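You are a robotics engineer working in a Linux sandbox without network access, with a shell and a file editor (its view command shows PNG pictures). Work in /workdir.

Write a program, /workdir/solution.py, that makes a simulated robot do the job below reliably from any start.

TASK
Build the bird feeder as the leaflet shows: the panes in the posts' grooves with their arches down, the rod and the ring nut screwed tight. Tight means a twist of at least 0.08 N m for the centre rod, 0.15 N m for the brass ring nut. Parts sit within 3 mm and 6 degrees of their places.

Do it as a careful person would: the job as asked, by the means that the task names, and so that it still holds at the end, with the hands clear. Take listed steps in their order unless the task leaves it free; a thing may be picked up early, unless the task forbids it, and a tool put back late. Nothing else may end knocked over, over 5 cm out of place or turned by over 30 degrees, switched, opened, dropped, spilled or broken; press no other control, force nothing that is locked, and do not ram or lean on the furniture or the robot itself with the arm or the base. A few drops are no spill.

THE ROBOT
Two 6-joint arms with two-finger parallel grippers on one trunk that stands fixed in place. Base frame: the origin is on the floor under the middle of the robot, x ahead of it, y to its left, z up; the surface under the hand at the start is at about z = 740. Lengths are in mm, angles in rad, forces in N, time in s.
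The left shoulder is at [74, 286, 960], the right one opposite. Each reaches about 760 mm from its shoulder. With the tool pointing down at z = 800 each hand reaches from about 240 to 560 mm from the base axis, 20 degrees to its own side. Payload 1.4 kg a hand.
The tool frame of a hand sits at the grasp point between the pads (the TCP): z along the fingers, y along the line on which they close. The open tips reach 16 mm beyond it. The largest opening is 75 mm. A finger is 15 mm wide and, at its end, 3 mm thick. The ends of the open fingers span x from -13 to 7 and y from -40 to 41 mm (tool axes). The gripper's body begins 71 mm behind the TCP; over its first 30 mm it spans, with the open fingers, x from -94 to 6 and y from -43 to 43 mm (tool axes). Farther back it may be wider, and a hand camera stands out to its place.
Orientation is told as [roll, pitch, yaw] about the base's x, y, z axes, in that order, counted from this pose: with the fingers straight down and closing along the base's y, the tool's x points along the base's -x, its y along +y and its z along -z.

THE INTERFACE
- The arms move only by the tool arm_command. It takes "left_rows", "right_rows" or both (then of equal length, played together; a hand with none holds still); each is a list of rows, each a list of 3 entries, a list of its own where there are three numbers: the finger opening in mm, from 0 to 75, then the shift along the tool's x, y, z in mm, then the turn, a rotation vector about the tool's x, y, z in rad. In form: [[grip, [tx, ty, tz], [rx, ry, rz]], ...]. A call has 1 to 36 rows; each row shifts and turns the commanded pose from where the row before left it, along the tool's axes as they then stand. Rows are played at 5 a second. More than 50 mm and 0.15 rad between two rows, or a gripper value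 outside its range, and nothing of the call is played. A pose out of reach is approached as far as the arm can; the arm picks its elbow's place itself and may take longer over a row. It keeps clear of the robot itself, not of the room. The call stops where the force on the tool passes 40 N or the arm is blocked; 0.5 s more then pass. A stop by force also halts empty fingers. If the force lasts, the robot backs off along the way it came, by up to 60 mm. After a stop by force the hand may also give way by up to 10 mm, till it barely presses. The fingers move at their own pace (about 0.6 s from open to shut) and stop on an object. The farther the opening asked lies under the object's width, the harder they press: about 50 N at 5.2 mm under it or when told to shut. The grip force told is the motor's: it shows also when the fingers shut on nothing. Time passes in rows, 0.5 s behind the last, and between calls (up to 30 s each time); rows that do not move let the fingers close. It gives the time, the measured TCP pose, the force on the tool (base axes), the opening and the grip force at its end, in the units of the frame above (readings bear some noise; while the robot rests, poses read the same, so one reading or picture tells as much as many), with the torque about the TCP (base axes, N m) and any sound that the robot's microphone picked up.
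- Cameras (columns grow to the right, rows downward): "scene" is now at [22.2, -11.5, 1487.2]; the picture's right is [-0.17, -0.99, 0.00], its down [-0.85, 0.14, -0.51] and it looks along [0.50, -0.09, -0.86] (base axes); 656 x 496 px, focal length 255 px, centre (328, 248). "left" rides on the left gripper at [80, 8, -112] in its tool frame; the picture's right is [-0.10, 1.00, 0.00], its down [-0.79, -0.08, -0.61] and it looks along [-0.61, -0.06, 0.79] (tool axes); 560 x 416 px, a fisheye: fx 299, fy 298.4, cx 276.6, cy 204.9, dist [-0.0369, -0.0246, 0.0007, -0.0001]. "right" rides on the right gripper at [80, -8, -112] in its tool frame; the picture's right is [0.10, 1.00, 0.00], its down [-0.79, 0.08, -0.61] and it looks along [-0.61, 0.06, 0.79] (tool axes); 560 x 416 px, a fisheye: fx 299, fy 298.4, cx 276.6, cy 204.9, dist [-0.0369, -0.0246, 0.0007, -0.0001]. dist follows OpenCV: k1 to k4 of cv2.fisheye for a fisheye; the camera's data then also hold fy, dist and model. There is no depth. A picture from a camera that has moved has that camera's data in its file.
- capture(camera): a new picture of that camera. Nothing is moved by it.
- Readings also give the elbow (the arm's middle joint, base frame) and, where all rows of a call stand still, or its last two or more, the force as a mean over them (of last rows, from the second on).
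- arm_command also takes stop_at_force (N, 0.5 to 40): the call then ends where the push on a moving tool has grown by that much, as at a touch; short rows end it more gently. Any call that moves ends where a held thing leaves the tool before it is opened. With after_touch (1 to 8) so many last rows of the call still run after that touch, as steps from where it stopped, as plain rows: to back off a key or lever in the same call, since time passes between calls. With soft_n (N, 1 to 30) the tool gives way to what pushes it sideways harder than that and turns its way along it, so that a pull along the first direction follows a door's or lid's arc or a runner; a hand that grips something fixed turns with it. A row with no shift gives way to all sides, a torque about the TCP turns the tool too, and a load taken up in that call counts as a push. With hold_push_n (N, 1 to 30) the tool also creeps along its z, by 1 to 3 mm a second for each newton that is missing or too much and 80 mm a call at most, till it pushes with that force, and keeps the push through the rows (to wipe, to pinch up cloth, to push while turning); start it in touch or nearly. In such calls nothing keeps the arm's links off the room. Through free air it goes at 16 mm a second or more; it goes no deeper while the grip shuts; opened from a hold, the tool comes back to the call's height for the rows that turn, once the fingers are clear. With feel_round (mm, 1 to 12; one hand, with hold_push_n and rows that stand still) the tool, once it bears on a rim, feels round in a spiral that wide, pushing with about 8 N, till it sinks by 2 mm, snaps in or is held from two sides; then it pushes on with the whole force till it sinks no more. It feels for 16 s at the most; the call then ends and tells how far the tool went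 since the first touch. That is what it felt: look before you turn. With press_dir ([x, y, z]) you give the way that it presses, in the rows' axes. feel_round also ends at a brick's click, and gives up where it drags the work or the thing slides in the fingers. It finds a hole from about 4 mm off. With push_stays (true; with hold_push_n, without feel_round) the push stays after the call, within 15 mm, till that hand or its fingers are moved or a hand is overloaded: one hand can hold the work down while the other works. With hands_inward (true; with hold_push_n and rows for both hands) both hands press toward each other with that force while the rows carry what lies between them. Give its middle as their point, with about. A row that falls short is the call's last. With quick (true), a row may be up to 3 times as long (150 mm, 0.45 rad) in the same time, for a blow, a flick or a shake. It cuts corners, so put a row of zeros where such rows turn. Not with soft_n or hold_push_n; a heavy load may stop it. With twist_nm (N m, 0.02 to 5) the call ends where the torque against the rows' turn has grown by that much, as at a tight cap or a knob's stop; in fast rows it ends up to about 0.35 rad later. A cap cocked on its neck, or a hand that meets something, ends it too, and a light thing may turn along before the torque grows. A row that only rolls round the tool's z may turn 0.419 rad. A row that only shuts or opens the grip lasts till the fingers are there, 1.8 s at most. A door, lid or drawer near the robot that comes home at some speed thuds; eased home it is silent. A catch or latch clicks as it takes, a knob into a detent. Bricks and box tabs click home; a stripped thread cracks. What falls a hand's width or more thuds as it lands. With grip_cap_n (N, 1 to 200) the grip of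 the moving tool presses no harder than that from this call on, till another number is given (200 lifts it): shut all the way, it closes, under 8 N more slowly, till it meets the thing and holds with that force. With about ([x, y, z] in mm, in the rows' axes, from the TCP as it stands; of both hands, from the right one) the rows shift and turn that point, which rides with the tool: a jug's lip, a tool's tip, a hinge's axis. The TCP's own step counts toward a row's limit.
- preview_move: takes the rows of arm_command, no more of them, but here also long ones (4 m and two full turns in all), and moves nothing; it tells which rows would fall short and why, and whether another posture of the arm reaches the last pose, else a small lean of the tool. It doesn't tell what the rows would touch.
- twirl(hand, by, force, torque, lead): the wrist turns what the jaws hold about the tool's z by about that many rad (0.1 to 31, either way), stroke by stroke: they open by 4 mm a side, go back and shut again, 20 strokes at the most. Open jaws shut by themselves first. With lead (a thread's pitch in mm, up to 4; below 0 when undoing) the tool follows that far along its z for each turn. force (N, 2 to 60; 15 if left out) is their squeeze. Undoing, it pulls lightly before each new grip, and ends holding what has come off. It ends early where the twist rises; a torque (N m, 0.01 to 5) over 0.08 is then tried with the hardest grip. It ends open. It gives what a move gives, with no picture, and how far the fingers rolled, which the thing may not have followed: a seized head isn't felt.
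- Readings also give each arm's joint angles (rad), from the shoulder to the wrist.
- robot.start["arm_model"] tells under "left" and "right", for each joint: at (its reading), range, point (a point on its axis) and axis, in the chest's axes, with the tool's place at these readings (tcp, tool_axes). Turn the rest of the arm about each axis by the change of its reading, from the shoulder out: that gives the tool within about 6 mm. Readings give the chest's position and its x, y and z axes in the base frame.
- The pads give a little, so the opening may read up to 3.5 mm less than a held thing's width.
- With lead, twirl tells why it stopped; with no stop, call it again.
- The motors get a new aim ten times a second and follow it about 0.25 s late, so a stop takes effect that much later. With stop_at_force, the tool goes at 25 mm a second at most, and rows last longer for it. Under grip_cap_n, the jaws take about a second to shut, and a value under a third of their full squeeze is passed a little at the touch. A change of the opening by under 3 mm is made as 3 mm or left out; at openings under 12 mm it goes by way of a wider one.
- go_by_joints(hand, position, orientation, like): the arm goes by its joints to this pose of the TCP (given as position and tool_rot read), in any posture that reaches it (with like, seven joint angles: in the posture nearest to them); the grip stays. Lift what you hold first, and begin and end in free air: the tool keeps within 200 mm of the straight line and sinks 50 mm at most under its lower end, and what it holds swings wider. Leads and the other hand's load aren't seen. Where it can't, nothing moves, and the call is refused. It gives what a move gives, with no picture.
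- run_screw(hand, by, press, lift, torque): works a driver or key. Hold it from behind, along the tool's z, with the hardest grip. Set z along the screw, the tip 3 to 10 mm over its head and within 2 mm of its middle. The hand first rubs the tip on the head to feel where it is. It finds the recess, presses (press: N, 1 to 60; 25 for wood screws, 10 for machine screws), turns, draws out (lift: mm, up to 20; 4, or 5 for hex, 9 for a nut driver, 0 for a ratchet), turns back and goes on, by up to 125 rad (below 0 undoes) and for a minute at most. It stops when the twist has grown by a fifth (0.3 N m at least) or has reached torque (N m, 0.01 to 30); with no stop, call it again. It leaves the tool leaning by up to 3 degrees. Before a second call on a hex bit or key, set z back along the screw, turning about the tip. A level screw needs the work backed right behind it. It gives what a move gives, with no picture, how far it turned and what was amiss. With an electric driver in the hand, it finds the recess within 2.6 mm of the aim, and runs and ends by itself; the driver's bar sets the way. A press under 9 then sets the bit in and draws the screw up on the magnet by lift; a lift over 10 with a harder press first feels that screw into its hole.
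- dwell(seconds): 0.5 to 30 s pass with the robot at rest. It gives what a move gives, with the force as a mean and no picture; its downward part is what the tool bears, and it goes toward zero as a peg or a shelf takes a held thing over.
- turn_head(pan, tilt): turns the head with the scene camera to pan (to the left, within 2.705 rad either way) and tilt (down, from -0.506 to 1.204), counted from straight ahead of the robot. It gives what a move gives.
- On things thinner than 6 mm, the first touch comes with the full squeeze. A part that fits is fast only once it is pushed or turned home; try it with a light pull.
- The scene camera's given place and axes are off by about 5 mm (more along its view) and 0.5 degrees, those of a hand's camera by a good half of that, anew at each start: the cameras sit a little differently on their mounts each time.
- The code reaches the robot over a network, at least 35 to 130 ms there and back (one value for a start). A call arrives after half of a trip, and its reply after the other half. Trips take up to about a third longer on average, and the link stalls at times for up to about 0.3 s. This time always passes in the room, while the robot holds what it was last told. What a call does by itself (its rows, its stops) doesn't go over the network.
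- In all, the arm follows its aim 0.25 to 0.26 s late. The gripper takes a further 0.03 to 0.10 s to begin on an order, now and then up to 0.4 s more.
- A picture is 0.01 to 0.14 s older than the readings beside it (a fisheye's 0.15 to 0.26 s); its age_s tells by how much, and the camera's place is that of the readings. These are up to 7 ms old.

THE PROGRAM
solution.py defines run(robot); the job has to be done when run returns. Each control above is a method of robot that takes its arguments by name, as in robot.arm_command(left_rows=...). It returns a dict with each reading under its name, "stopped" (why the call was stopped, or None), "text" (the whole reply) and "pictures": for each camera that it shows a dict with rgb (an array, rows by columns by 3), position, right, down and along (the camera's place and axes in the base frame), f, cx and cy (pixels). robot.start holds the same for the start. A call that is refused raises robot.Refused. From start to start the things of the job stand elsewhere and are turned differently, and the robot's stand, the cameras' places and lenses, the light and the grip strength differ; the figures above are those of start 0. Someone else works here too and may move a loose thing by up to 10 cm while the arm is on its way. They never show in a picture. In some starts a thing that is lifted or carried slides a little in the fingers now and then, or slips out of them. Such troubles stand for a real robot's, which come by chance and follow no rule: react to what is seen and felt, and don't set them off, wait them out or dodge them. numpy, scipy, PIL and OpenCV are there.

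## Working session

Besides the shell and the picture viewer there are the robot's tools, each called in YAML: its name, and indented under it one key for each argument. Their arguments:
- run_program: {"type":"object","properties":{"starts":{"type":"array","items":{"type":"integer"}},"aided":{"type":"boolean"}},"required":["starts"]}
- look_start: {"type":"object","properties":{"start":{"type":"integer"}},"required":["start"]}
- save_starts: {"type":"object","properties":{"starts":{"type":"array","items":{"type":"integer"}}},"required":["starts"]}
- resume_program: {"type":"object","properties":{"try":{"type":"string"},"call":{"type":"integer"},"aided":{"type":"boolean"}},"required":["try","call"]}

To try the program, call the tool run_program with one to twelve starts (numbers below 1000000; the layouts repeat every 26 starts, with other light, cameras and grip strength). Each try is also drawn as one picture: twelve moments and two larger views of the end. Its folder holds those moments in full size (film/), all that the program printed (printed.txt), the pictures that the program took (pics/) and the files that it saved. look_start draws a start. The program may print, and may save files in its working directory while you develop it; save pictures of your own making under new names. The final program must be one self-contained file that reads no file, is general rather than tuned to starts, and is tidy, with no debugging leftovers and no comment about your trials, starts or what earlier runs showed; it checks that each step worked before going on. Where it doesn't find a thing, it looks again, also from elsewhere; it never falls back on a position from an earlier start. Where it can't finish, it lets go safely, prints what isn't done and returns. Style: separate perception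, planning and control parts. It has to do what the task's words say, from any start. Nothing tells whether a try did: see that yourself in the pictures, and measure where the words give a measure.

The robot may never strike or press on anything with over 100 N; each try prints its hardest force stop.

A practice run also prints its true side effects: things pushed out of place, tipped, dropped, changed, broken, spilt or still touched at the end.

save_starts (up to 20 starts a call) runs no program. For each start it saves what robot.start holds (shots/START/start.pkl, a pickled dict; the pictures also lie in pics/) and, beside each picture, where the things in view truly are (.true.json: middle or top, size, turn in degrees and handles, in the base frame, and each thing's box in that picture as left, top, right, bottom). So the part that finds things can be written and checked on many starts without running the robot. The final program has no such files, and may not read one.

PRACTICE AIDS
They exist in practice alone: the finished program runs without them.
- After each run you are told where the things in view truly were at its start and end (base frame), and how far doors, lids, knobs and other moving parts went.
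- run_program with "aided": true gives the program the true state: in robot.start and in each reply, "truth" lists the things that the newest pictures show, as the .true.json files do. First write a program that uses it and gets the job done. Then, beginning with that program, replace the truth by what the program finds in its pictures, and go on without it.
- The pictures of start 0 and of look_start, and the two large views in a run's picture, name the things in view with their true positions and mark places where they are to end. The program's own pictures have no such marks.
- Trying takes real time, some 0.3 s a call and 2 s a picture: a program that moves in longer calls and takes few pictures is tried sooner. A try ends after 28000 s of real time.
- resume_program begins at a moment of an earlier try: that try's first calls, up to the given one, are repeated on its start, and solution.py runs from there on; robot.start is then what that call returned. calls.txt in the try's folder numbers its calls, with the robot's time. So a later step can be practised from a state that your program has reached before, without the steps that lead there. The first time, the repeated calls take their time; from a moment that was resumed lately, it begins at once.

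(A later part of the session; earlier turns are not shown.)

```bash
cd /workdir; cat src/f_world.py src/g_find.py
```

```text
class Thing(Node):
    """A part or a holder. It has to be lifted by depth to come free; seat is its place once it is built in."""

    def __init__(self, kind, t, parent=None, depth=0.0):
        super().__init__(t, parent, kind.shape, kind.name)
        self.kind, self.depth, self.seat = kind, depth, None

    def middle(self):
        return carry(self.world(), self.shape.middle)


class World:
    """The robot and the things as far as they are known, and how pictures improve on that."""

    SLACK = vec(0.15, 0.15, 0.15, 0.001, 0.001, 0.001)
    PLAY = vec(0.6, 0.6, 0.6, 0.0025, 0.0025, 0.0025)
    SLIP = vec(6, 0.5, 6, 0.08, 0.2, 0.08)
    NUDGE = vec(4, 4, 0.5, 0, 0, 0.03)
    ASTRAY = vec(10, 10, 10, 0.04, 0.04, 0.04)

    def __init__(self, start):
        self.estimate, self.things, self.zones, self.sides, self.refuted = Estimate(), [], [], None, []
        self.left, self.right = self.arms = [Arm(name, start) for name in ("left", "right")]
        self.plate = Node(pose(), None, plate_shape(), "plate")
        self.head = Node(camera_pose(start["pictures"]["scene"]))
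        self.head_camera = Node(pose(), self.head)
        self.estimate.doubt(self.head_camera, (5, 5, 8, 0.009, 0.009, 0.009))
        for arm in self.arms:
            self.doubt_links(arm)
            self.estimate.doubt(arm.tool, self.PLAY)
            self.estimate.doubt(arm.camera, (2.2, 2.2, 2.2, 0.004, 0.004, 0.004))
            view = self.view(arm.name, start["pictures"][arm.name])
            for finger in arm.fingers:
                self.measure(view, finger)

    def doubt_links(self, arm, share=1.0):
        for i, (link, axis) in enumerate(zip(arm.links, arm.axes)):
            turns = (0.003 if i else 0.013) + 0.03 * np.abs(axis)
            self.estimate.doubt(link, share * np.r_[(0.5, 0.5, 0.5) if i else (6, 4, 2), turns])

    def read(self, reply):
        for arm in self.arms:
            before = arm.q
            arm.read(reply)
            moved = np.abs(arm.q - before).max()
            if moved > 0.003:
                self.estimate.fade(arm.tool, arm.nominal[6], 0.85 * math.exp(-moved / 0.4), self.PLAY)
            if arm.held and arm.gap < 0.45 * arm.pinch:
                self.lose(arm.held)

    def view(self, name, picture):
        if name == "scene":
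            self.head.t = camera_pose(picture)
            return View(picture, self.head_camera)
        return View(picture, (self.left if name == "left" else self.right).camera)

    def other(self, arm):
        return self.left if arm is self.right else self.right

    def holder(self, thing):
        return next((arm for arm in self.arms if arm.held is thing), None)

    def of_kind(self, *kinds):
        return [thing for thing in self.things if thing.kind in kinds]

    @property
    def base(self):
        return self.of_kind(BASE)[0]

    def lay(self, thing, t, spread, twist):
        """Takes a thing to lie at pose t, give or take a level shift and a turn round the upright."""
        thing.t, thing.parent, thing.depth = t, None, 0.0
        level = pose(thing.shape.middle, t[:3, :3].T)
        self.estimate.doubt(thing, (spread, spread, 0.1, 0.001, 0.001, twist), True, level)
        if t[2, 2] < 0.9:
            self.estimate.doubt(thing, (0.3, 0.3, 0.3, 0.03, 0.01, 0.03), axes=pose(thing.shape.middle))

    def lose(self, thing):
        """Takes a thing to lie somewhere under where it was."""
        for arm in self.arms:
            arm.held = None if arm.held is thing else arm.held
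        rest = thing.kind.rests[0][0]
        x, y, _ = thing.middle() - carry(rest, thing.shape.middle)
        self.lay(thing, shift(x, y, TABLE) @ rest, 40.0, 1.0)

    def forget(self, thing):
        self.things.remove(thing)
        self.refuted.append((thing.kind, thing.middle()))

    def stand(self, thing, holder, t, depth, lean=0.02):
        """Takes a thing to stand in a holder, with some play."""
        thing.t, thing.parent, thing.depth = t, holder, depth
        self.estimate.doubt(thing, (0.7, 0.7, 0.4, lean, lean, 0.03), True)

    def grasped(self, hold, thing):
        """Takes in that a hand has shut on a thing: the pads have centred it and turned it square to them."""
        self.estimate.rehang(thing, hold.arm.tool)
        slip = offset(hold.grasp, inv(thing.t)) * (1, 0, 1, 0, 1, 0)
        thing.t = inv(hold.grasp @ step(slip))
        self.estimate.doubt(thing, (1.2, 0.6, 1.2, 0.02, 0.04, 0.03), True, inv(thing.t))
        hold.arm.held, hold.arm.pinch = thing, hold.arm.gap

    def free_seats(self, kind):
        return [seat for seat in SEATS[kind] if not any(thing.seat is seat for thing in self.things)]

    def misfit(self, thing, seat):
        """How far the middle of a thing is from where it belongs in a seat, and how far it leans."""
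        t = inv(seat) @ relative(thing, self.base)
        return carry(t, thing.shape.middle) - thing.shape.middle, angle_between(t[:3, 2], Z)

    def sits(self, thing, seat):
        way, lean = self.misfit(thing, seat)
        return norm(way) < 2.7 and lean < 0.09

    def unsure(self, node, reference=None):
        """How far a node may be from where it is thought to be."""
        return math.sqrt(np.linalg.eigvalsh(self.estimate.spread(node, reference)[:3, :3])[-1])

    def solids(self):
        return self.things + [self.plate] + self.left.body + self.right.body

    def blinds(self):
        """All that may hide a thing from a camera."""
        return [node for node in self.solids() if node.name != "camera"]

    def try_fit(self, view, thing, extra=0.0, start=None):
        """Fits a thing in a view, within what is known of it and an extra covariance: gives a Sighting.

        With start, a pose at which it already lies on its edges, there is no wide search.
        """
        others = self.blinds()
        before = self.estimate.spread(thing, view.node) + np.diag(self.SLACK ** 2) + extra
        belief = Belief(thing, before)
        reach, twist = pixel_doubt(view, thing, before)
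        if start is not None:
            thing.t, reach = start, 0
        elif reach > 4:
            turns = np.linspace(-twist, twist, 2 * int(twist / 0.03) + 1) if twist > 0.03 else (0.0,)
            slide_into_place(view, thing, belief, others, min(round(reach), 36), turns)
        trace = fit(view, thing, belief, others, (7, 5, 3, 2) if reach > 8 else (4, 3, 2))
        share, change = trace.share(), offset(belief.mean, thing.t)
        thing.t = belief.mean
        return Sighting(len(trace.points), share, change @ belief.weight @ change, reach,
                        (thing, view.node, before, change, belief.covariance))

    def measure(self, view, thing, least=0.5, wider=None, axes=None, start=None):
        """Improves the estimate by a thing's edges in a view; tells whether the thing was seen.

        With wider, a spread along and round its axes or those of a pose in its frame, it may have moved unnoticed.
        """
        seen = self.try_fit(view, thing, start=start)
        if wider is not None and seen.count > 20 and (seen.share < 0.7 or seen.surprise > 20):
            root = (np.eye(6) if axes is None else adjoint(axes)) * wider
            moved = self.try_fit(view, thing, root @ root.T)
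            if moved.share > max(least, seen.share + (-0.05 if seen.surprise > 20 else 0.15)) and moved.surprise < 30:
                self.estimate.doubt(thing, wider, axes=axes)
                seen = moved
        if seen.share < least or seen.surprise > 40:
            return False
        self.estimate.learn(*seen.result)
        return True

    def measure_held(self, view, thing):
        return self.measure(view, thing, 0.4, self.SLIP, inv(thing.t))

    def take_bearings(self, view, arm):
        """Corrects an arm's errors by the base and the holders that its camera shows; gives those."""
        marks = self.of_kind(BASE)
        if marks and not self.measure(view, marks[0], wider=self.NUDGE):
            seen = self.try_fit(view, marks[0], np.diag(self.ASTRAY ** 2))
            if seen.count > 150 and seen.share > 0.75:
                self.doubt_links(arm, 0.5)
                self.estimate.doubt(marks[0], self.NUDGE)
            if seen.count <= 150 or seen.share <= 0.75 or not self.measure(view, marks[0]):
                marks = []
        for holder in sorted(self.of_kind(PERCH_BLOCK, *STOCK), key=lambda thing: -len(thing.shape.edges)):
            seen = self.try_fit(view, holder)
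            plain = seen.share > 0.6 if seen.reach < 8 else seen.share > 0.8 and (seen.count > 90 or marks)
            if plain and seen.surprise < 25:
                self.estimate.learn(*seen.result)
                marks.append(holder)
        return marks


Sighting = collections.namedtuple("Sighting", "count share surprise reach result")


def pixel_doubt(view, thing, covariance):
    """How far, in pixels, a thing may show from where it is expected, and how far turned."""
    t, middle = thing.world(), thing.shape.middle
    sight = carry(inv(t), view.eye()) - middle
    moves = adjoint(pose(-middle))
    covariance = moves @ covariance @ moves.T
    across = np.eye(3) - np.outer(unit(sight), unit(sight))
    slide = math.sqrt(np.linalg.eigvalsh(across @ covariance[:3, :3] @ across)[-1])
    twist = math.sqrt(unit(sight) @ covariance[3:, 3:] @ unit(sight))
    return 3 * slide * view.focal[0] / norm(sight), min(3 * twist, 0.3)


# ======================================================================================================================
# Perception: finding things by colour and silhouette
# ======================================================================================================================

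# For each colour: the range of hue (degrees), of saturation, and of brightness against the table's.
COLOURS = {"red": (-47, -10, 0.27, 9, -9, 9), "copper": (-52, -20, 0.35, 9, -9, 9), "wood": (-71, -47, 0.22, 9, -9, 9),
           "yellow": (-100, -70, 0.5, 9, -9, 9), "brass": (-105, -66, 0.25, 9, -9, 9),
           "green": (-178, -120, 0.17, 9, -9, 0.1), "glass": (-195, -110, 0.12, 9, 0.08, 9),
           "blue": (-240, -205, 0.36, 9, -9, 0), "table": (-245, -195, 0.13, 0.33, -0.8, 0.3),
           "steel": (-270, 90, 0, 0.11, -0.6, 9), "paper": (-270, 90, 0, 0.14, 0.15, 9)}


class Ground:
    """A view laid out on the table's plane, in square cells: which of them are in sight, and their colours."""

    def __init__(self, view, low, high, cell, robot):
        self.low, self.cell, self.eye = np.asarray(low, float), cell, view.eye()
        x, y = np.meshgrid(np.arange(low[0], high[0], cell), np.arange(low[1], high[1], cell))
        self.points = np.stack([x, y, np.full_like(x, TABLE)], -1)
        pixels = view.project(self.points)
        self.seen = view.inside(pixels, 2)
        coarse = self.points[::3, ::3]
        hidden = np.zeros(coarse.shape[:2], np.uint8)
        for node in robot:
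            back = inv(node.world())
            swell = 15.0 if node.name == "arm" else 0.5 + 0.012 * norm(carry(back, self.eye))
            eye, points = carry(back, self.eye), carry(back, coarse.reshape(-1, 3))
            if in_front(node.shape, eye, points):
                hidden |= node.shape.hides(eye, points, swell).reshape(hidden.shape)
        hidden = cv2.dilate(np.kron(hidden, np.ones((3, 3), np.uint8)), np.ones((3, 3), np.uint8))
        self.seen &= hidden[:x.shape[0], :x.shape[1]] == 0
        r, g, b = np.moveaxis(np.log(view.sample(pixels) + 8), -1, 0)
        tones, usual = np.stack([r - g, b - g, g], -1), vec(-0.17, 0.13, 5.0)
        table = self.seen & (np.abs(tones - usual) < (0.13, 0.11, 0.4)).all(-1)
        if table.sum() > 0.1 * self.seen.sum() + 50:
            tones += usual - np.median(tones[table], 0)
        self.hue = (np.degrees(np.arctan2(tones[..., 1], tones[..., 0])) + 270) % 360 - 270
        self.saturation, self.light = np.hypot(tones[..., 0], tones[..., 1]), tones[..., 2] - usual[2]

    def mask(self, colour):
        mask = self.seen.copy()
        for values, (low, high) in zip((self.hue, self.saturation, self.light), np.reshape(COLOURS[colour], (3, 2))):
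            mask &= (values >= low) & (values <= high)
        return mask.astype(np.uint8)

    def _outlines(self, shape, t):
        """The convex outlines, in cells, that a shape's solids cover."""
        outlines = []
        for _, corners, _ in shape.solids:
            sight = carry(t, corners) - self.eye
            cast = self.eye[:2] + sight[:, :2] * (TABLE - self.eye[2]) / np.minimum(sight[:, 2:], -20)
            outlines.append(cv2.convexHull(((cast - self.low) / self.cell).astype(np.float32))[:, 0])
        return outlines

    @staticmethod
    def _paint(outlines, origin, size):
        image = np.zeros(size[::-1], np.uint8)
        for outline in outlines:
            cv2.fillConvexPoly(image, np.rint(8 * (outline - origin)).astype(np.int32), 1, cv2.LINE_8, 3)
        return image

    def cover(self, node, margin=3.0):
        """Takes the cells out of sight that a known thing covers; on wood, what has a vivid colour still shows."""
        covered = self._paint(self._outlines(node.shape, node.world()), 0, self.seen.shape[::-1])
        covered = cv2.dilate(covered, disc(margin / self.cell)) > 0
        if node.shape.colour == "wood":
            covered &= (self.mask("green") | self.mask("blue")) == 0
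        self.seen &= ~covered

    def match(self, mask, shape, t, reach):
        """The best overlap of a shape's silhouette with a mask, within reach of pose t: (score, pose)."""
        outlines = self._outlines(shape, t)
        ring = max(2, round(5 / self.cell))
        origin = np.floor(np.vstack(outlines).min(0)).astype(int) - ring
        size = np.ceil(np.vstack(outlines).max(0)).astype(int) + ring + 1 - origin
        if size.max() > 400:
            return 0.0, t
        inner = self._paint(outlines, origin, tuple(size))
        border = cv2.dilate(inner, disc(ring)) - inner
        reach = np.ceil(np.divide(reach, self.cell)).astype(int) * np.ones(2, int)
        move = np.c_[np.eye(2), reach - origin]
        colour, seen = (cv2.warpAffine(image, move, tuple(size + 2 * reach), flags=cv2.INTER_NEAREST)
                        for image in (mask, self.seen.view(np.uint8)))
        hit, spill, shown = (cv2.matchTemplate(image, kernel, cv2.TM_CCORR)
                             for image, kernel in ((colour, inner), (colour, border), (seen, inner)))
        score = hit / (0.6 * shown + 0.4 * inner.sum() + spill)
        row, column = np.unravel_index(score.argmax(), score.shape)
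        return float(score.max()), shift(*(vec(column, row) - reach) * self.cell, 0) @ t

    def locate(self, shape, rests):
        """The poses at which a shape best explains the patches of its colour: [(score, pose)], the best first.

        Each rest is a pose of the shape over the table's origin, and the turn after which it looks the same.
        """
        mask = self.mask(shape.colour)
        count, labels, boxes, _ = cv2.connectedComponentsWithStats(cv2.dilate(mask, disc(6 / self.cell)))
        least = 0.15 * ConvexHull(carry(rests[0][0], shape.solids[0][1])[:, :2]).volume / self.cell ** 2
        found = []
        for label in np.flatnonzero(np.bincount(labels[mask > 0], minlength=count) > max(least, 6)):
            middle = np.r_[self.low + (boxes[label, :2] + boxes[label, 2:4] / 2) * self.cell, TABLE]
            reach = boxes[label, 2:4] * self.cell / 2
            for rest, period in rests:
                height = carry(rest, shape.middle)[2]
                spot = middle + (self.eye - middle) * height / (self.eye[2] - TABLE) - carry(rest, shape.middle)
                pivot = spot + carry(rest, shape.middle)
                yaws = np.arange(0, period, 0.2) if period else [0]
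                score, t = max((self.match(mask, shape, spun(pose(spot) @ rest, pivot, yaw), reach) for yaw in yaws),
                               key=first)
                for yaws in ((-0.07, 0, 0.07), (-0.025, 0, 0.025)):
                    score, t = max((self.match(mask, shape, spun(t, carry(t, shape.middle), yaw), 12)
                                    for yaw in (yaws if period else [0])), key=first)
                found.append((score * (1 if rest is rests[0][0] else 0.85), t))
        return sorted(found, key=first, reverse=True)

    def table_sides(self):
        """Between which values of y the table lies."""
        band = (self.points[0, :, 0] > 200) & (self.points[0, :, 0] < 650)
        share = self.mask("table")[:, band].sum(1) / (self.seen[:, band].sum(1) + 10)
        on = np.flatnonzero(cv2.blur(share[:, None], (1, 5))[:, 0] > 0.3)
        return self.points[on[[0, -1]], 0, 1] if len(on) else self.points[[0, -1], 0, 1]

    def leaflet(self, sides):
        """The ends of the lower edge of the sheet that stands on the table, if there is one."""
        x, y = self.points[..., 0], self.points[..., 1]
        paper = self.mask("paper") & (x > 450) & (x < 900) & (y > sides[0] + 20) & (y < sides[1] - 20)
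        paper = cv2.morphologyEx(paper, cv2.MORPH_CLOSE, disc(10 / self.cell))
        paper = cv2.morphologyEx(paper, cv2.MORPH_OPEN, disc(10 / self.cell))
        _, labels, boxes, _ = cv2.connectedComponentsWithStats(paper)
        if len(boxes) < 2 or boxes[1:, 4].max() * self.cell ** 2 < 8000:
            return None
        sheet = self.points[labels == 1 + boxes[1:, 4].argmax()]
        foot = sheet[sheet[:, 0] < sheet[:, 0].min() + 60]
        return foot[:, 0].min(), foot[:, 1].min(), foot[:, 1].max()


def disc(radius):
    return cv2.getStructuringElement(cv2.MORPH_ELLIPSE, (2 * round(radius) + 1,) * 2)


def first(pair):
    return pair[0]


def mark_bounds(world, ground):
    """Notes the table's sides, and as zones to keep out of: the neighbouring tables and the leaflet."""
    world.sides = ground.table_sides()
    boxes = [((300, world.sides[0] - 30, TABLE), (1200, -1500, 950)), ((300, world.sides[1] + 30, TABLE), (1200, 1500, 950))]
    leaflet = ground.leaflet(world.sides)
    if leaflet:
        boxes.append(((leaflet[0] - 5, leaflet[1] - 10, TABLE), (leaflet[0] + 200, leaflet[2] + 10, 1060)))
    world.zones = [Node(pose(), None, zone_shape(*box), "zone") for box in boxes]


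def unexplained(world, view, middle, reach, cell, sought=None):
    """The part of the table round a point that a view shows, without what is known to be there."""
    low, high = np.maximum(middle[:2] - reach, (150, -900)), np.minimum(middle[:2] + reach, (900, 1000))
    ground = Ground(view, low, high, cell, [node for node in world.blinds() if node not in world.things])
    if world.sides is None:
        mark_bounds(world, ground)
    x, y = ground.points[..., 0], ground.points[..., 1]
    ground.seen &= (y > world.sides[0] - 40) & (y < world.sides[1] - 8)
    for zone in world.zones[2:]:
        ground.seen &= (x < zone.shape.low[0] + 5) | (y < zone.shape.low[1])
    for thing in world.things:
        if sought is None or not thing.hangs_on(sought):
            ground.cover(thing, 6)
    return ground


def candidates(world, ground, kind):
    """Where a thing of some kind may be, by its silhouette: [(score, pose, holder or None)], the best first."""
    if kind in (POST_RACK, PANE_RACK):
        part, _, places = STOCK[kind]
        found = [(score, t, None) for score, t in ground.locate(joined_shape(part.shape, places), [(pose(), PI)])]
    else:
        found = [(score, t, None) for score, t in ground.locate(kind.shape, kind.rests)]
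    if kind is PERCH:
        for block, slot in itertools.product(world.of_kind(PERCH_BLOCK), PERCH_SLOTS):
            found.append((ground.match(ground.mask("green"), kind.shape, block.world() @ slot, 8)[0] + 0.1, slot, block))

    def refutals(t, holder):
        middle = carry(Node(t, holder).world(), kind.shape.middle)
        return sum(other is kind and norm(middle - where) < 25 for other, where in world.refuted)

    found = [(score - 0.25 * refutals(t, holder), t, holder) for score, t, holder in found]
    return sorted((each for each in found if each[0] > 0.3), key=first, reverse=True)


def niches(world, thing):
    """The free places near a thing, in holders or on the base, that are made for its kind: [(pose, holder)]."""
    places = [(seat, world.base) for seat in SEATS.get(thing.kind, ()) if world.of_kind(BASE)]
    places += [(t, holder) for holder in world.of_kind(*STOCK) if STOCK[holder.kind][0] is thing.kind
               for t in STOCK[holder.kind][2]]
    taken = [other.world()[:3, 3] for other in world.of_kind(thing.kind) if other is not thing]
    return [(t, holder) for t, holder in places for at in [(holder.world() @ t)[:3, 3]]
            if norm((at - thing.middle())[:2]) < 90 and all(norm(at - other) > 15 for other in taken)]


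def put(world, thing, t, holder, spread):
    """Takes a thing to be at a candidate's place."""
    if holder:
        world.stand(thing, holder, t, STOCK[holder.kind][1] if holder.kind in STOCK else thing.kind.entry)
    else:
        world.lay(thing, t, spread, 0.01 + 4 / max(thing.shape.radius, 20))


WANTED = {POST_RACK: 1, PANE_RACK: 1, BASE: 1, PERCH_BLOCK: 1, FRAME: 1, ROD_BLOCK: 1, ROOF: 1, CONE: 1, PERCH: 4,
          CUP: 2, WASHER: 1, NUT: 1, ROD: 1, POST: 4, PANE: 4}


def missing(world):
    """The kinds of which too few are known; what comes in a holder counts only once that is known."""
    awaited = [STOCK[holder][0] for holder in STOCK if not world.of_kind(holder)]
    return [kind for kind, count in WANTED.items() if len(world.of_kind(kind)) < count and kind not in awaited]


def survey(world, view, middle, reach, cell):
    """Adds the missing things that a view shows round a point."""
    ground = unexplained(world, view, middle, reach, cell)
    for kind in missing(world):
        while kind in missing(world):
            found = candidates(world, ground, kind)
            if not found:
                break
            _, t, holder = found[0]
            if kind in STOCK:
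                t = flat(*t[:3, 3], wrap(yaw_of(t), 2 * PI / kind.folds))
            added = [Thing(kind, t)]
            put(world, added[0], t, holder, 4 * cell)
            if kind in STOCK:
                part, depth, places = STOCK[kind]
                for place in places:
                    added.append(Thing(part, place))
                    world.stand(added[-1], added[0], place, depth)
            world.things += added
            if kind.shape.radius > 70:
                world.measure(view, added[0])
            for thing in added:
                ground.cover(thing, 8)


def rediscover(world, view, thing):
    """Looks for a thing round where it was thought to be; tells whether it was found, and takes in where."""
    was, trials = thing.middle(), []
    ground = unexplained(world, view, was, 130 + thing.shape.radius, 1.5 + thing.shape.radius / 150, thing)
    others = [node for node in world.blinds() if not node.hangs_on(thing)]
    for score, t, holder in candidates(world, ground, thing.kind)[:4] + [(0.6, *niche) for niche in niches(world, thing)]:
        t = min(t @ thing.kind.spins, key=lambda each: norm(offset(thing.t, each)[3:]))
        double = Node(t, holder, thing.shape)
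        belief = Belief(double, np.diag(vec(4, 4, 4, 0.05, 0.05, 0.05) ** 2))
        share = fit(view, double, belief, others + [double], (7, 5, 3, 2)).share()
        if share > 0.45:
            trials.append((score + share - norm(carry(double.world(), thing.shape.middle) - was) / 500, t, double))
    if not trials:
        return False
    _, t, double = max(trials, key=first)
    if thing.parent is double.parent and world.try_fit(view, thing, start=double.t).surprise < 12:
        if world.measure(view, thing, 0.45, start=double.t):
            return True
    put(world, thing, t, double.parent, 20.0)
    return world.measure(view, thing, 0.45, start=double.t)
```

```bash
cd /workdir; cat src/i_route.py src/j_grasp.py
```

```text
# ======================================================================================================================
# Planning: clearance, routes and places to look from
# ======================================================================================================================

class Trouble(Exception):
    """Something did not go as planned; the step has to be thought out anew."""


class Room:
    """The obstacles as they stand at one moment, over the table."""

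    FAR = 25.0

    def __init__(self, nodes):
        self.nodes = nodes
        self.backs = inv_all(np.array([node.world() for node in nodes]))
        self.lows = np.array([node.shape.low for node in nodes])[:, None]
        self.highs = np.array([node.shape.high for node in nodes])[:, None]

    def gaps(self, shape, poses):
        """How far a shape keeps from the obstacles at each of some poses, up to FAR."""
        middles = poses[:, :3, :3] @ shape.middle + poses[:, :3, 3]
        local = middles @ self.backs[:, :3, :3].transpose(0, 2, 1) + self.backs[:, None, :3, 3]
        near = np.linalg.norm(local - np.clip(local, self.lows, self.highs), axis=-1) < shape.radius + self.FAR
        least, beads = np.full(len(poses), self.FAR), shape.beads
        for m in np.flatnonzero(near.any(1)):
            rows = np.flatnonzero(near[m] & (least > -3))
            t = self.backs[m] @ poses[rows]
            points = beads[:, :3] @ t[:, :3, :3].transpose(0, 2, 1) + t[:, None, :3, 3]
            reach = self.FAR + beads[:, 3].max()
            row, bead = np.nonzero(((points > self.lows[m] - reach) & (points < self.highs[m] + reach)).all(-1))
            if len(row):
                np.minimum.at(least, rows[row], self.nodes[m].shape.distance(points[row, bead]) - beads[bead, 3])
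        return least

    def gaps_over_table(self, shape, poses):
        heights = (poses[:, 2, :3] @ shape.corners.T).min(1) + poses[:, 2, 3] - TABLE
        return np.minimum(heights - 1, self.gaps(shape, poses))

    def clearance(self, arm, postures, gap, load=None):
        """How far an arm keeps from everything in each posture; load is a held shape and its pose in the tool."""
        frames = arm.frames(postures)
        tool = frames[6]
        hand = hand_parts(arm, tool, gap) + ([(load[0], tool @ load[1])] if load else [])
        limbs = [(arm.joints[i].shape, frames[i]) for i in (1, 2, 3)]
        least = np.min([self.gaps_over_table(shape, poses) for shape, poses in hand + limbs], 0)
        upper_arm, back = Room([Node(pose(), None, arm.joints[1].shape)]), inv_all(frames[1])
        return np.min([least] + [upper_arm.gaps(shape, back @ poses) for shape, poses in hand], 0)


def hand_parts(arm, tools, gap):
    """The shapes of a hand and their poses, for an array of tool poses and one opening or one for each."""
    parts = [(arm.tool.shape, tools), (arm.case.shape, tools)]
    for finger, side in zip(arm.fingers, (1, -1)):
        poses = tools.copy()
        poses[:, :3, 3] += side * np.reshape(gap, (-1, 1)) / 2 * tools[:, :3, 1]
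        parts.append((finger.shape, poses))
    return parts


def room_for(world, arm, without=()):
    """What an arm has to keep clear of."""
    nodes = world.solids() + world.zones
    return Room([n for n in nodes if not n.hangs_on(arm.links[0]) and not any(n is other for other in without)])


def load_of(arm):
    return arm.held and (arm.held.shape, arm.held.t)


def travel(a, b):
    """A measure, in mm, of the way between postures."""
    return np.linalg.norm((a - b) * (380, 380, 380, 300, 300, 280), axis=-1)


def moved_by(t, shifts):
    """A pose, or an array of poses, shifted in the room's axes."""
    shifts = np.asarray(shifts, float)
    moved = np.array(np.broadcast_to(t, np.broadcast_shapes(t.shape[:-2], shifts.shape[:-1]) + (4, 4)))
    moved[..., :3, 3] += shifts
    return moved


def folded(arm, heading):
    """A posture with the hand drawn in, high up and pointing down."""
    return vec(-arm.side * heading, 0.0, 1.55, 1.35, PI / 2, 0.0)


def via_postures(arm, ends, rng):
    """Postures that may lead round obstacles between two others."""
    postures = []
    for q in ends:
        t = arm.forward(q)
        inward = unit((arm.foot - t[:3, 3]) * (1, 1, 0))
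        ways = [Z, Z + 0.8 * inward, -t[:3, 2], inward + 0.3 * Z]
        poses = moved_by(t, [way * length for way in ways for length in (35, 90, 170)])
        raised, room = arm.inverse(poses, 2)
        postures += list(raised[room > 0.02]) + [folded(arm, -arm.side * q[0])]
        postures += [q - vec(0, back, 0, 0, 0, 0) for back in (0.2, 0.45)]
    blend = ends[0] + rng.uniform(-0.1, 1.1, (24, 1)) * (ends[1] - ends[0])
    postures += list(blend + rng.normal((0, -0.35, 0, 0, 0, 0), (0.2, 0.2, 0.3, 0.3, 0.25, 0.4), (24, 6)))
    postures = np.array(postures)
    return postures[arm.room(postures) > 0.02]


def plan_route(room, arm, start, goal, gap, load):
    """A dense, clear path of postures from one to another, and the clearance along it."""
    ends = np.array([start, goal])
    at_ends = room.clearance(arm, ends, gap, load)

    def leg(a, b, margin):
        postures = np.linspace(a, b, int(travel(a, b) / 14) + 2)
        clear = room.clearance(arm, postures, gap, load)
        needed = np.minimum(margin, (at_ends - 1.5 + 0.008 * margin * travel(postures[:, None], ends)).min(1))
        return (postures, clear) if (clear >= needed).all() else None

    direct = leg(start, goal, 18)
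    if direct:
        return [direct]
    for seed, margin in enumerate((18, 10, 4, 2)):
        vias = via_postures(arm, ends, np.random.default_rng(seed))
        nodes = np.vstack([ends, vias[room.clearance(arm, vias, gap, load) > margin / 2]])
        costs, legs = travel(nodes[:, None], nodes) + 100, {}
        while len(legs) < 70:
            total, before = dijkstra(costs, indices=1, return_predecessors=True)
            if total[0] > 1e5:
                break
            chain = [0]
            while chain[-1] != 1:
                chain.append(before[chain[-1]])
            for a, b in zip(chain, chain[1:]):
                if (a, b) not in legs:
                    legs[a, b] = leg(nodes[a], nodes[b], margin)
                if legs[a, b] is None:
                    costs[a, b] = costs[b, a] = 1e6
                    break
            else:
                return [legs[pair] for pair in zip(chain, chain[1:])]
    raise Trouble("no clear way for the %s arm" % arm.name)


def paced(arm, postures, top):
    """The postures, a row apart, that run along a dense path from rest to rest, at up to top mm a row."""
    tools = arm.forward(postures, nominal=True)
    turns = np.linalg.norm(np.diff(tools[:, :3, :3], axis=0), axis=(1, 2)) / math.sqrt(2)
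    way = np.r_[0, np.cumsum(np.maximum(np.linalg.norm(np.diff(tools[:, :3, 3], axis=0), axis=1), 330 * turns) + 1e-6)]
    s = np.linspace(0, way[-1], 200)
    top = np.interp(s, way, np.broadcast_to(top, way.shape))
    speed = np.sqrt((top[None] ** 2 + 30 * np.abs(s[:, None] - s)).min(1))
    speed = np.minimum(speed, np.sqrt(30 * np.minimum(s, way[-1] - s) + 25))
    time = np.r_[0, np.cumsum(np.diff(s) * 2 / (speed[1:] + speed[:-1]))]
    at = np.interp(np.linspace(0, time[-1], math.ceil(time[-1]) + 1)[1:], time, s)
    return np.stack([np.interp(at, way, column) for column in postures.T], 1)


def straight(arm, a, b):
    """The dense path of postures that takes the tool straight from pose a to pose b."""
    way = offset(a, b)
    count = int(max(norm(way[:3]) / 8, norm(way[3:]) / 0.04)) + 2
    postures, room = arm.inverse([a @ step(way * share) for share in np.linspace(0, 1, count)])
    if room[1:].min() < -0.01:
        raise Trouble("out of the %s arm's reach" % arm.name)
    return postures


def first_clear(order, check, batch=24, most=400):
    """The first of some candidates, given by their indices, that passes a check made in batches; or None."""
    for begin in range(0, min(len(order), most), batch):
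        chosen = order[begin:begin + batch]
        passed = check(chosen)
        if passed.any():
            return chosen[passed.argmax()]
    return None


def plan_look(world, arm, point, distance, rng, wish=None, ignoring=(), also=()):
    """A posture from which the hand's camera sees a point, ignoring some things that may hide it.

    wish gives the cost of postures and lines of sight; also lists further nodes to keep clear of.
    """
    count = 1000
    heading = math.atan2(*(point - arm.foot)[1::-1])
    yaws, leans, rolls = rng.uniform((-1.7, -0.35, -0.7), (1.7, 1.0, 0.7), (count, 3)).T
    turns = Rotation.from_euler("ZYX", np.c_[heading + yaws, -leans, rolls]).as_matrix() @ TOOL_DOWN
    sight = turns @ arm.camera.t[:3, :3] @ unit(vec(0, -0.3, 1))
    distances = distance * (1 + rng.uniform(0, 1, (count, 1)) ** 2)
    eyes = point - sight * distances
    tools = np.tile(pose(), (count, 1, 1))
    tools[:, :3, :3], tools[:, :3, 3] = turns, eyes - turns @ arm.camera.t[:3, 3]
    postures, room = arm.inverse(tools, 2)
    cost = distances[:, 0] / distance + (wish(postures, sight) if wish else travel(postures, arm.q) / 800 + sight[:, 2])
    space = room_for(world, arm)
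    blinds = [node for node in space.nodes if node.name != "zone" and not any(node is other for other in ignoring)]
    space = Room(space.nodes + list(also))

    def check(chosen):
        clear = space.clearance(arm, postures[chosen], 75, load_of(arm)) > 20
        for node in blinds:
            back = inv(node.world())
            near = carry(back, point + (eyes[chosen] - point) * 0.1)
            if in_front(node.shape, carry(back, point), carry(back, eyes[chosen])):
                clear &= [not node.shape.hides(a, b[None])[0] for a, b in zip(near, carry(back, eyes[chosen]))]
        return clear

    order = np.flatnonzero(room > 0.08)
    best = first_clear(order[np.argsort(cost[order])], check)
    if best is None:
        raise Trouble("no place to look from for the %s arm" % arm.name)
    return postures[best]


# ======================================================================================================================
# Planning: grasps
# ======================================================================================================================

BACK_OFF, TAKE_GAP, LEAVE_GAP, LIFT = 35.0, 12.0, 8.0, 12.0


class Hold:
    """A way to hold a thing: the arm, the tool's pose in the thing's frame, and the width between the pads."""

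    def __init__(self, arm, grasp, width):
        self.arm, self.grasp, self.width = arm, grasp, width


def strain(room):
    """The cost of a posture that keeps so far from the limits."""
    return np.where(room > 0.03, 0.06 / np.maximum(room, 0.03), np.inf)


def tightness(clearance):
    return np.where(clearance > 0, 1 / (1 + np.maximum(clearance, 0) / 2), np.inf)


def still_room(world, without=()):
    """The obstacles that stay when the arms are out of the way."""
    nodes = [thing for thing in world.things if thing not in without and not world.holder(thing)]
    return Room(nodes + world.zones + [world.plate])


def grasp_costs(arm, room, kind, t, grasps, gaps, rise, past_it=True):
    """The cost of each grasp for taking or leaving a thing at pose t, from where it is lifted by rise.

    The hand has to come in along its z with the given gap, clear of all else and, with past_it, of the thing.
    """
    tools, gaps = (t @ grasps).reshape(-1, 4, 4), np.broadcast_to(gaps, grasps.shape[:-2]).ravel()
    stages = [tools, tools @ shift(0, 0, -BACK_OFF), moved_by(tools, rise * Z)]
    stages += [moved_by(tools, height * Z) for height in np.arange(35, rise - 10, 35)]
    postures, margins = arm.inverse(stages, 1)
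    costs = strain(margins.min(0))
    with_thing = Room(room.nodes + [Node(t, None, kind.shape)]) if past_it else room
    for i, stage in enumerate(postures):
        rows = np.flatnonzero(np.isfinite(costs))
        if len(rows):
            cost = tightness((with_thing if i < 2 else room).clearance(arm, stage[rows], gaps[rows]))
            costs[rows] += cost if i == 0 else 0.3 * cost
    return costs.reshape(grasps.shape[:-2])


def all_grasps(kind):
    """A kind's grasps in each of its spins."""
    return kind.spins[:, None] @ kind.grasps


def take_costs(world, arm, thing, without=()):
    kind = thing.kind
    return grasp_costs(arm, still_room(world, (thing, *without)), kind, thing.world(), all_grasps(kind),
                       kind.widths + TAKE_GAP, thing.depth + LIFT) + kind.costs


def seat_costs(world, arm, thing, seat, grasps, widths):
    """The cost of each of some grasps for putting a thing into a seat, in each of the spins that it may have there."""
    kind = thing.kind
    t = world.base.world() @ seat @ shift(0, 0, kind.fall)
    costs = grasp_costs(arm, still_room(world, [thing]), kind, t, kind.seat_spins[:, None] @ grasps,
                        widths + LEAVE_GAP, kind.entry - kind.fall + LIFT, False)
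    if kind.thread:
        onward = np.maximum.accumulate([np.roll(costs, i, 0) for i in range(9)])
        costs = onward[2] + 0.25 * np.isinf(onward).sum(0)
    return costs


def cheapest(costs):
    return np.unravel_index(np.argmin(costs), np.shape(costs))


def plan_seating(world, arm, seats):
    """The cheapest of some seats for what an arm holds: (cost, seat, the thing's pose in it)."""
    thing = arm.held
    costs = [seat_costs(world, arm, thing, seat, inv(thing.t)[None], arm.gap)[:, 0] for seat in seats]
    i, spin = cheapest(costs)
    return costs[i][spin], seats[i], seats[i] @ thing.kind.seat_spins[spin]


def seating_options(world, arm, thing, seats):
    """The cost of each of a kind's grasps for putting a thing in the best of some seats."""
    kind = thing.kind
    return np.min([seat_costs(world, arm, thing, seat, kind.grasps, kind.widths) for seat in seats], (0, 1))


def plan_stroke(world, arm, thing, tool, gap, most=3.5):
    """The postures that turn a tool clockwise round an upright thing, as far as it goes."""
    angles = np.arange(0, most, 0.08)
    postures, margins = arm.inverse([spun(tool, thing.world()[:3, 3], -angle) for angle in angles])
    clear = room_for(world, arm, [thing]).clearance(arm, postures, gap)
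    bad = (margins < 0.02) | (clear < min(1, clear[0] - 1)) | np.r_[False, np.abs(np.diff(postures, axis=0)).max(1) > 0.3]
    return postures[:max(bad.argmax(), 1)] if bad.any() else postures


def plan_screwing(world, thing):
    """The hold on a thing that stands on its thread from which the longest strokes can be made."""
    (grasp, width, _), choices = thing.kind.thread, []
    for arm, spin in itertools.product(world.arms, spins(24)):
        postures = plan_stroke(world, arm, thing, thing.world() @ spin @ grasp, width + TAKE_GAP)
        choices.append((-len(postures) + 3 * strain(arm.room(postures)).max(), Hold(arm, spin @ grasp, width)))
    if min(choices, key=first)[0] > -8:
        raise Trouble("no way to turn the " + thing.name)
    return min(choices, key=first)[1]


def arm_nodes(arm, q, gap):
    """An arm's parts as they would stand in some posture."""
    frames = arm.frames(q[None])
    parts = hand_parts(arm, frames[6], gap) + [(arm.joints[i].shape, frames[i]) for i in (1, 2, 3)]
    return [Node(poses[0], None, shape) for shape, poses in parts]


def hands_apart(hold, taker, grasps, widths):
    """How far a second hand keeps from one that holds a thing, while the one comes in and the other leaves."""
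    tools = np.array([hold.grasp, hold.grasp @ shift(0, 0, -BACK_OFF / 2)])
    parts = hand_parts(hold.arm, tools, [hold.width, hold.width + LEAVE_GAP])
    giver = Room([Node(t, None, shape) for shape, poses in parts for t in poses])
    return np.min([giver.gaps(shape, poses) for back in (0, BACK_OFF / 2)
                   for shape, poses in hand_parts(taker, grasps @ shift(0, 0, -back), widths + TAKE_GAP)], 0)


def plan_hand_over(world, thing, hold, wishes, rng):
    """Where and how the other hand takes a thing over; wishes are the costs of the kind's grasps for it.

    Gives (cost, the giver's posture, the taker's hold), or None.
    """
    kind, giver, taker = thing.kind, hold.arm, world.other(hold.arm)
    spin, index = np.nonzero(np.broadcast_to(np.isfinite(wishes), all_grasps(kind).shape[:2]))
    if not len(index):
        return None
    grasps, widths = all_grasps(kind)[spin, index], kind.widths[index]
    costs = wishes[index] + kind.costs[index] + tightness(hands_apart(hold, taker, grasps, widths) - 2)
    costs += 1 + grasps[:, :3, 2] @ hold.grasp[:3, 2]
    best = np.argsort(costs)[:min(40, np.isfinite(costs).sum())]
    if not len(best):
        return None
    grasps, widths, costs = grasps[best], widths[best], costs[best]

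    count = 500
    tools = np.tile(pose(), (count, 1, 1))
    tools[:, :3, 3] = rng.uniform((280, -220, 850), (580, 220, 1080), (count, 3))
    angles = rng.uniform((-2.0, 0.0, -2.0), (0.3, 1.7, 2.0), (count, 3)) * (giver.side, -1, 1)
    tools[:, :3, :3] = Rotation.from_euler("ZYZ", angles).as_matrix() @ TOOL_DOWN
    giving, margins = giver.inverse([tools, tools @ shift(0, 0, -BACK_OFF)], 1)
    away = np.linalg.norm(tools[:, :2, 3] - world.base.world()[:2, 3], axis=1)
    own = strain(margins.min(0)) + np.clip((190 - away) / 100, 0, 1) + (tools[:, 2, 3] - 850) / 400
    room = still_room(world, [thing])
    rows = np.flatnonzero(np.isfinite(own))
    rows = rows[room.clearance(giver, giving[0, rows], hold.width, (kind.shape, inv(hold.grasp))) > 20]
    taken = (tools[rows] @ inv(hold.grasp))[:, None] @ grasps
    taking, margins = taker.inverse([taken, taken @ shift(0, 0, -BACK_OFF)], 1)
    total = own[rows, None] + costs + strain(margins.min(0))
    for i, j in zip(*np.unravel_index(np.argsort(total, None)[:min(60, np.isfinite(total).sum())], total.shape)):
        limbs = Room(arm_nodes(giver, giving[0, rows[i]], hold.width)[4:] + room.nodes)
        if limbs.clearance(taker, taking[:, i, j], widths[j] + TAKE_GAP).min() > 20:
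            return total[i, j], giving[0, rows[i]], Hold(taker, grasps[j], widths[j])
    return None


def plan_take(world, thing, seats, rng):
    """How to take a thing: so that it can go straight to a seat, else by a hand-over, else anyhow. None if not at all."""
    kind = thing.kind
    takes = np.array([take_costs(world, arm, thing) for arm in world.arms])

    def hold(choice):
        return Hold(world.arms[choice[0]], all_grasps(kind)[choice[1:]], kind.widths[choice[2]])

    if not np.isfinite(takes).any():
        return None
    if seats:
        wishes = np.array([seating_options(world, arm, thing, seats) for arm in world.arms])
        direct = takes + wishes[:, None]
        if direct.min() < 4.5:
            return hold(cheapest(direct))
        choices = [(direct.min(), cheapest(direct))]
        varied = takes + rng.uniform(0, 0.5, takes.shape) + np.where(np.isfinite(wishes[::-1].min(1)), 0, 9)[:, None, None]
        for choice in zip(*np.unravel_index(np.argsort(varied, None)[:min(6, np.isfinite(takes).sum())], takes.shape)):
            over = plan_hand_over(world, thing, hold(choice), wishes[1 - choice[0]], rng)
            if over:
                choices.append((takes[choice] + over[0], choice))
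        if np.isfinite(min(choices, key=first)[0]):
            return hold(min(choices, key=first)[1])
    return hold(cheapest(takes))


def plan_pairing(world, things, seats):
    """The seat for the first of some like things, chosen so that all of them can be put in with the least trouble."""
    kind = things[0].kind
    takes = np.array([[take_costs(world, arm, thing, things[:i]).min(0) for arm in world.arms]
                      for i, thing in enumerate(things)])
    puts = np.array([[seating_options(world, arm, things[0], [seat]) for arm in world.arms] for seat in seats])
    direct = (takes[:, None] + puts).min((2, 3))
    handed = 4 + (takes.min(2)[:, None] + (puts + kind.costs).min(2)[:, ::-1]).min(2)
    costs = np.minimum(np.minimum(direct, handed), 15)
    order = min(itertools.permutations(range(len(seats)), len(things)), key=lambda way: costs[range(len(way)), way].sum())
    return seats[order[0]]


def plan_spot(world, arm, keep_off, rng, near=None):
    """A free place on the table, in easy reach, where an arm can put down what it holds; keep_off is a Room."""
    thing, count = arm.held, 1500
    spots = rng.uniform((215, world.sides[0] + 60, -PI), (560, world.sides[1] - 60, PI), (count, 3))
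    rests = [rest @ spin for rest, _ in thing.kind.rests for spin in thing.kind.spins]
    rest = min(rests, key=lambda t: (t @ inv(thing.t))[2, 2].round(1))
    poses = np.array([flat(x, y, TABLE, yaw) for x, y, yaw in spots]) @ rest
    postures, margins = arm.inverse(poses @ inv(thing.t), 1)
    near = thing.middle() if near is None else near
    costs = strain(margins) + np.linalg.norm(poses[:, :2, 3] - near[:2], axis=1) / 300
    costs += np.maximum(np.linalg.norm(poses[:, :2, 3] - arm.foot[:2], axis=1) - 380, 0) / 100
    room = still_room(world, [thing])

    def check(chosen):
        free = np.minimum(room.gaps(thing.shape, poses[chosen]), keep_off.gaps(thing.shape, poses[chosen])) > 22
        for i in np.flatnonzero(free):
            free[i] = grasp_costs(arm, room, thing.kind, poses[chosen[i]], inv(thing.t)[None], arm.gap + 16, 40)[0] < 3
            if free[i]:
                break
        return free

    best = first_clear(np.argsort(costs)[:np.isfinite(costs).sum()], check)
    if best is None:
        raise Trouble("no free place for the " + thing.name)
    return poses[best]


def plan_rake(world, thing):
    """How shut fingers bear on a thing that can't be gripped and draw it nearer: the arm and the tool's two poses."""
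    room, t, choices = still_room(world, [thing]), thing.world(), []
    points = carry(t, thing.shape.beads[:, :3])
    points = points[points[:, 2] > points[:, 2].max() - 2]
    for arm, tilt, side in itertools.product(world.arms, (0.5, 0.7, 0.9, 1.0, 1.1), SIDES):
        out = unit((thing.middle() - arm.foot) * (1, 1, 0))
        pulls = [rot(Z * angle) @ out * -length for angle in fan(1.2, 0.3) for length in (25, 45, 70, 100)]
        pulls = [pull for pull in pulls if room.gaps(thing.shape, moved_by(t, np.outer((0.3, 0.6, 1), pull))).min() > 8]
        if not pulls:
            continue
        pull = min(pulls, key=lambda way: way @ out + 0.3 * norm(way))
        leaning = pose((0, 0, 0), rot(Z * math.atan2(out[1], out[0])) @ rot(Y * -tilt) @ TOOL_DOWN @ rot(Z * side * PI / 2))
        tools = moved_by(leaning @ shift(-1, 0, -FINGERTIP[0][2]), points + 3 * out)
        postures, margins = arm.inverse([tools, moved_by(tools, pull), moved_by(tools, 25 * Z)], 2)
        clear = np.min([room.clearance(arm, stage, 0) for stage in postures], 0)
        costs = strain(margins.min(0) + 0.025) / 3 + tightness(clear) + pull @ out / 50
        costs += np.abs(cross(points - thing.middle(), unit(pull))[:, 2]) / 20
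        choices.append((costs.min(), arm, tools[costs.argmin()], moved_by(tools[costs.argmin()], pull)))
    if not choices or not np.isfinite(min(choices, key=first)[0]):
        raise Trouble("the %s is out of reach" % thing.name)
    return min(choices, key=first)[1:]
```

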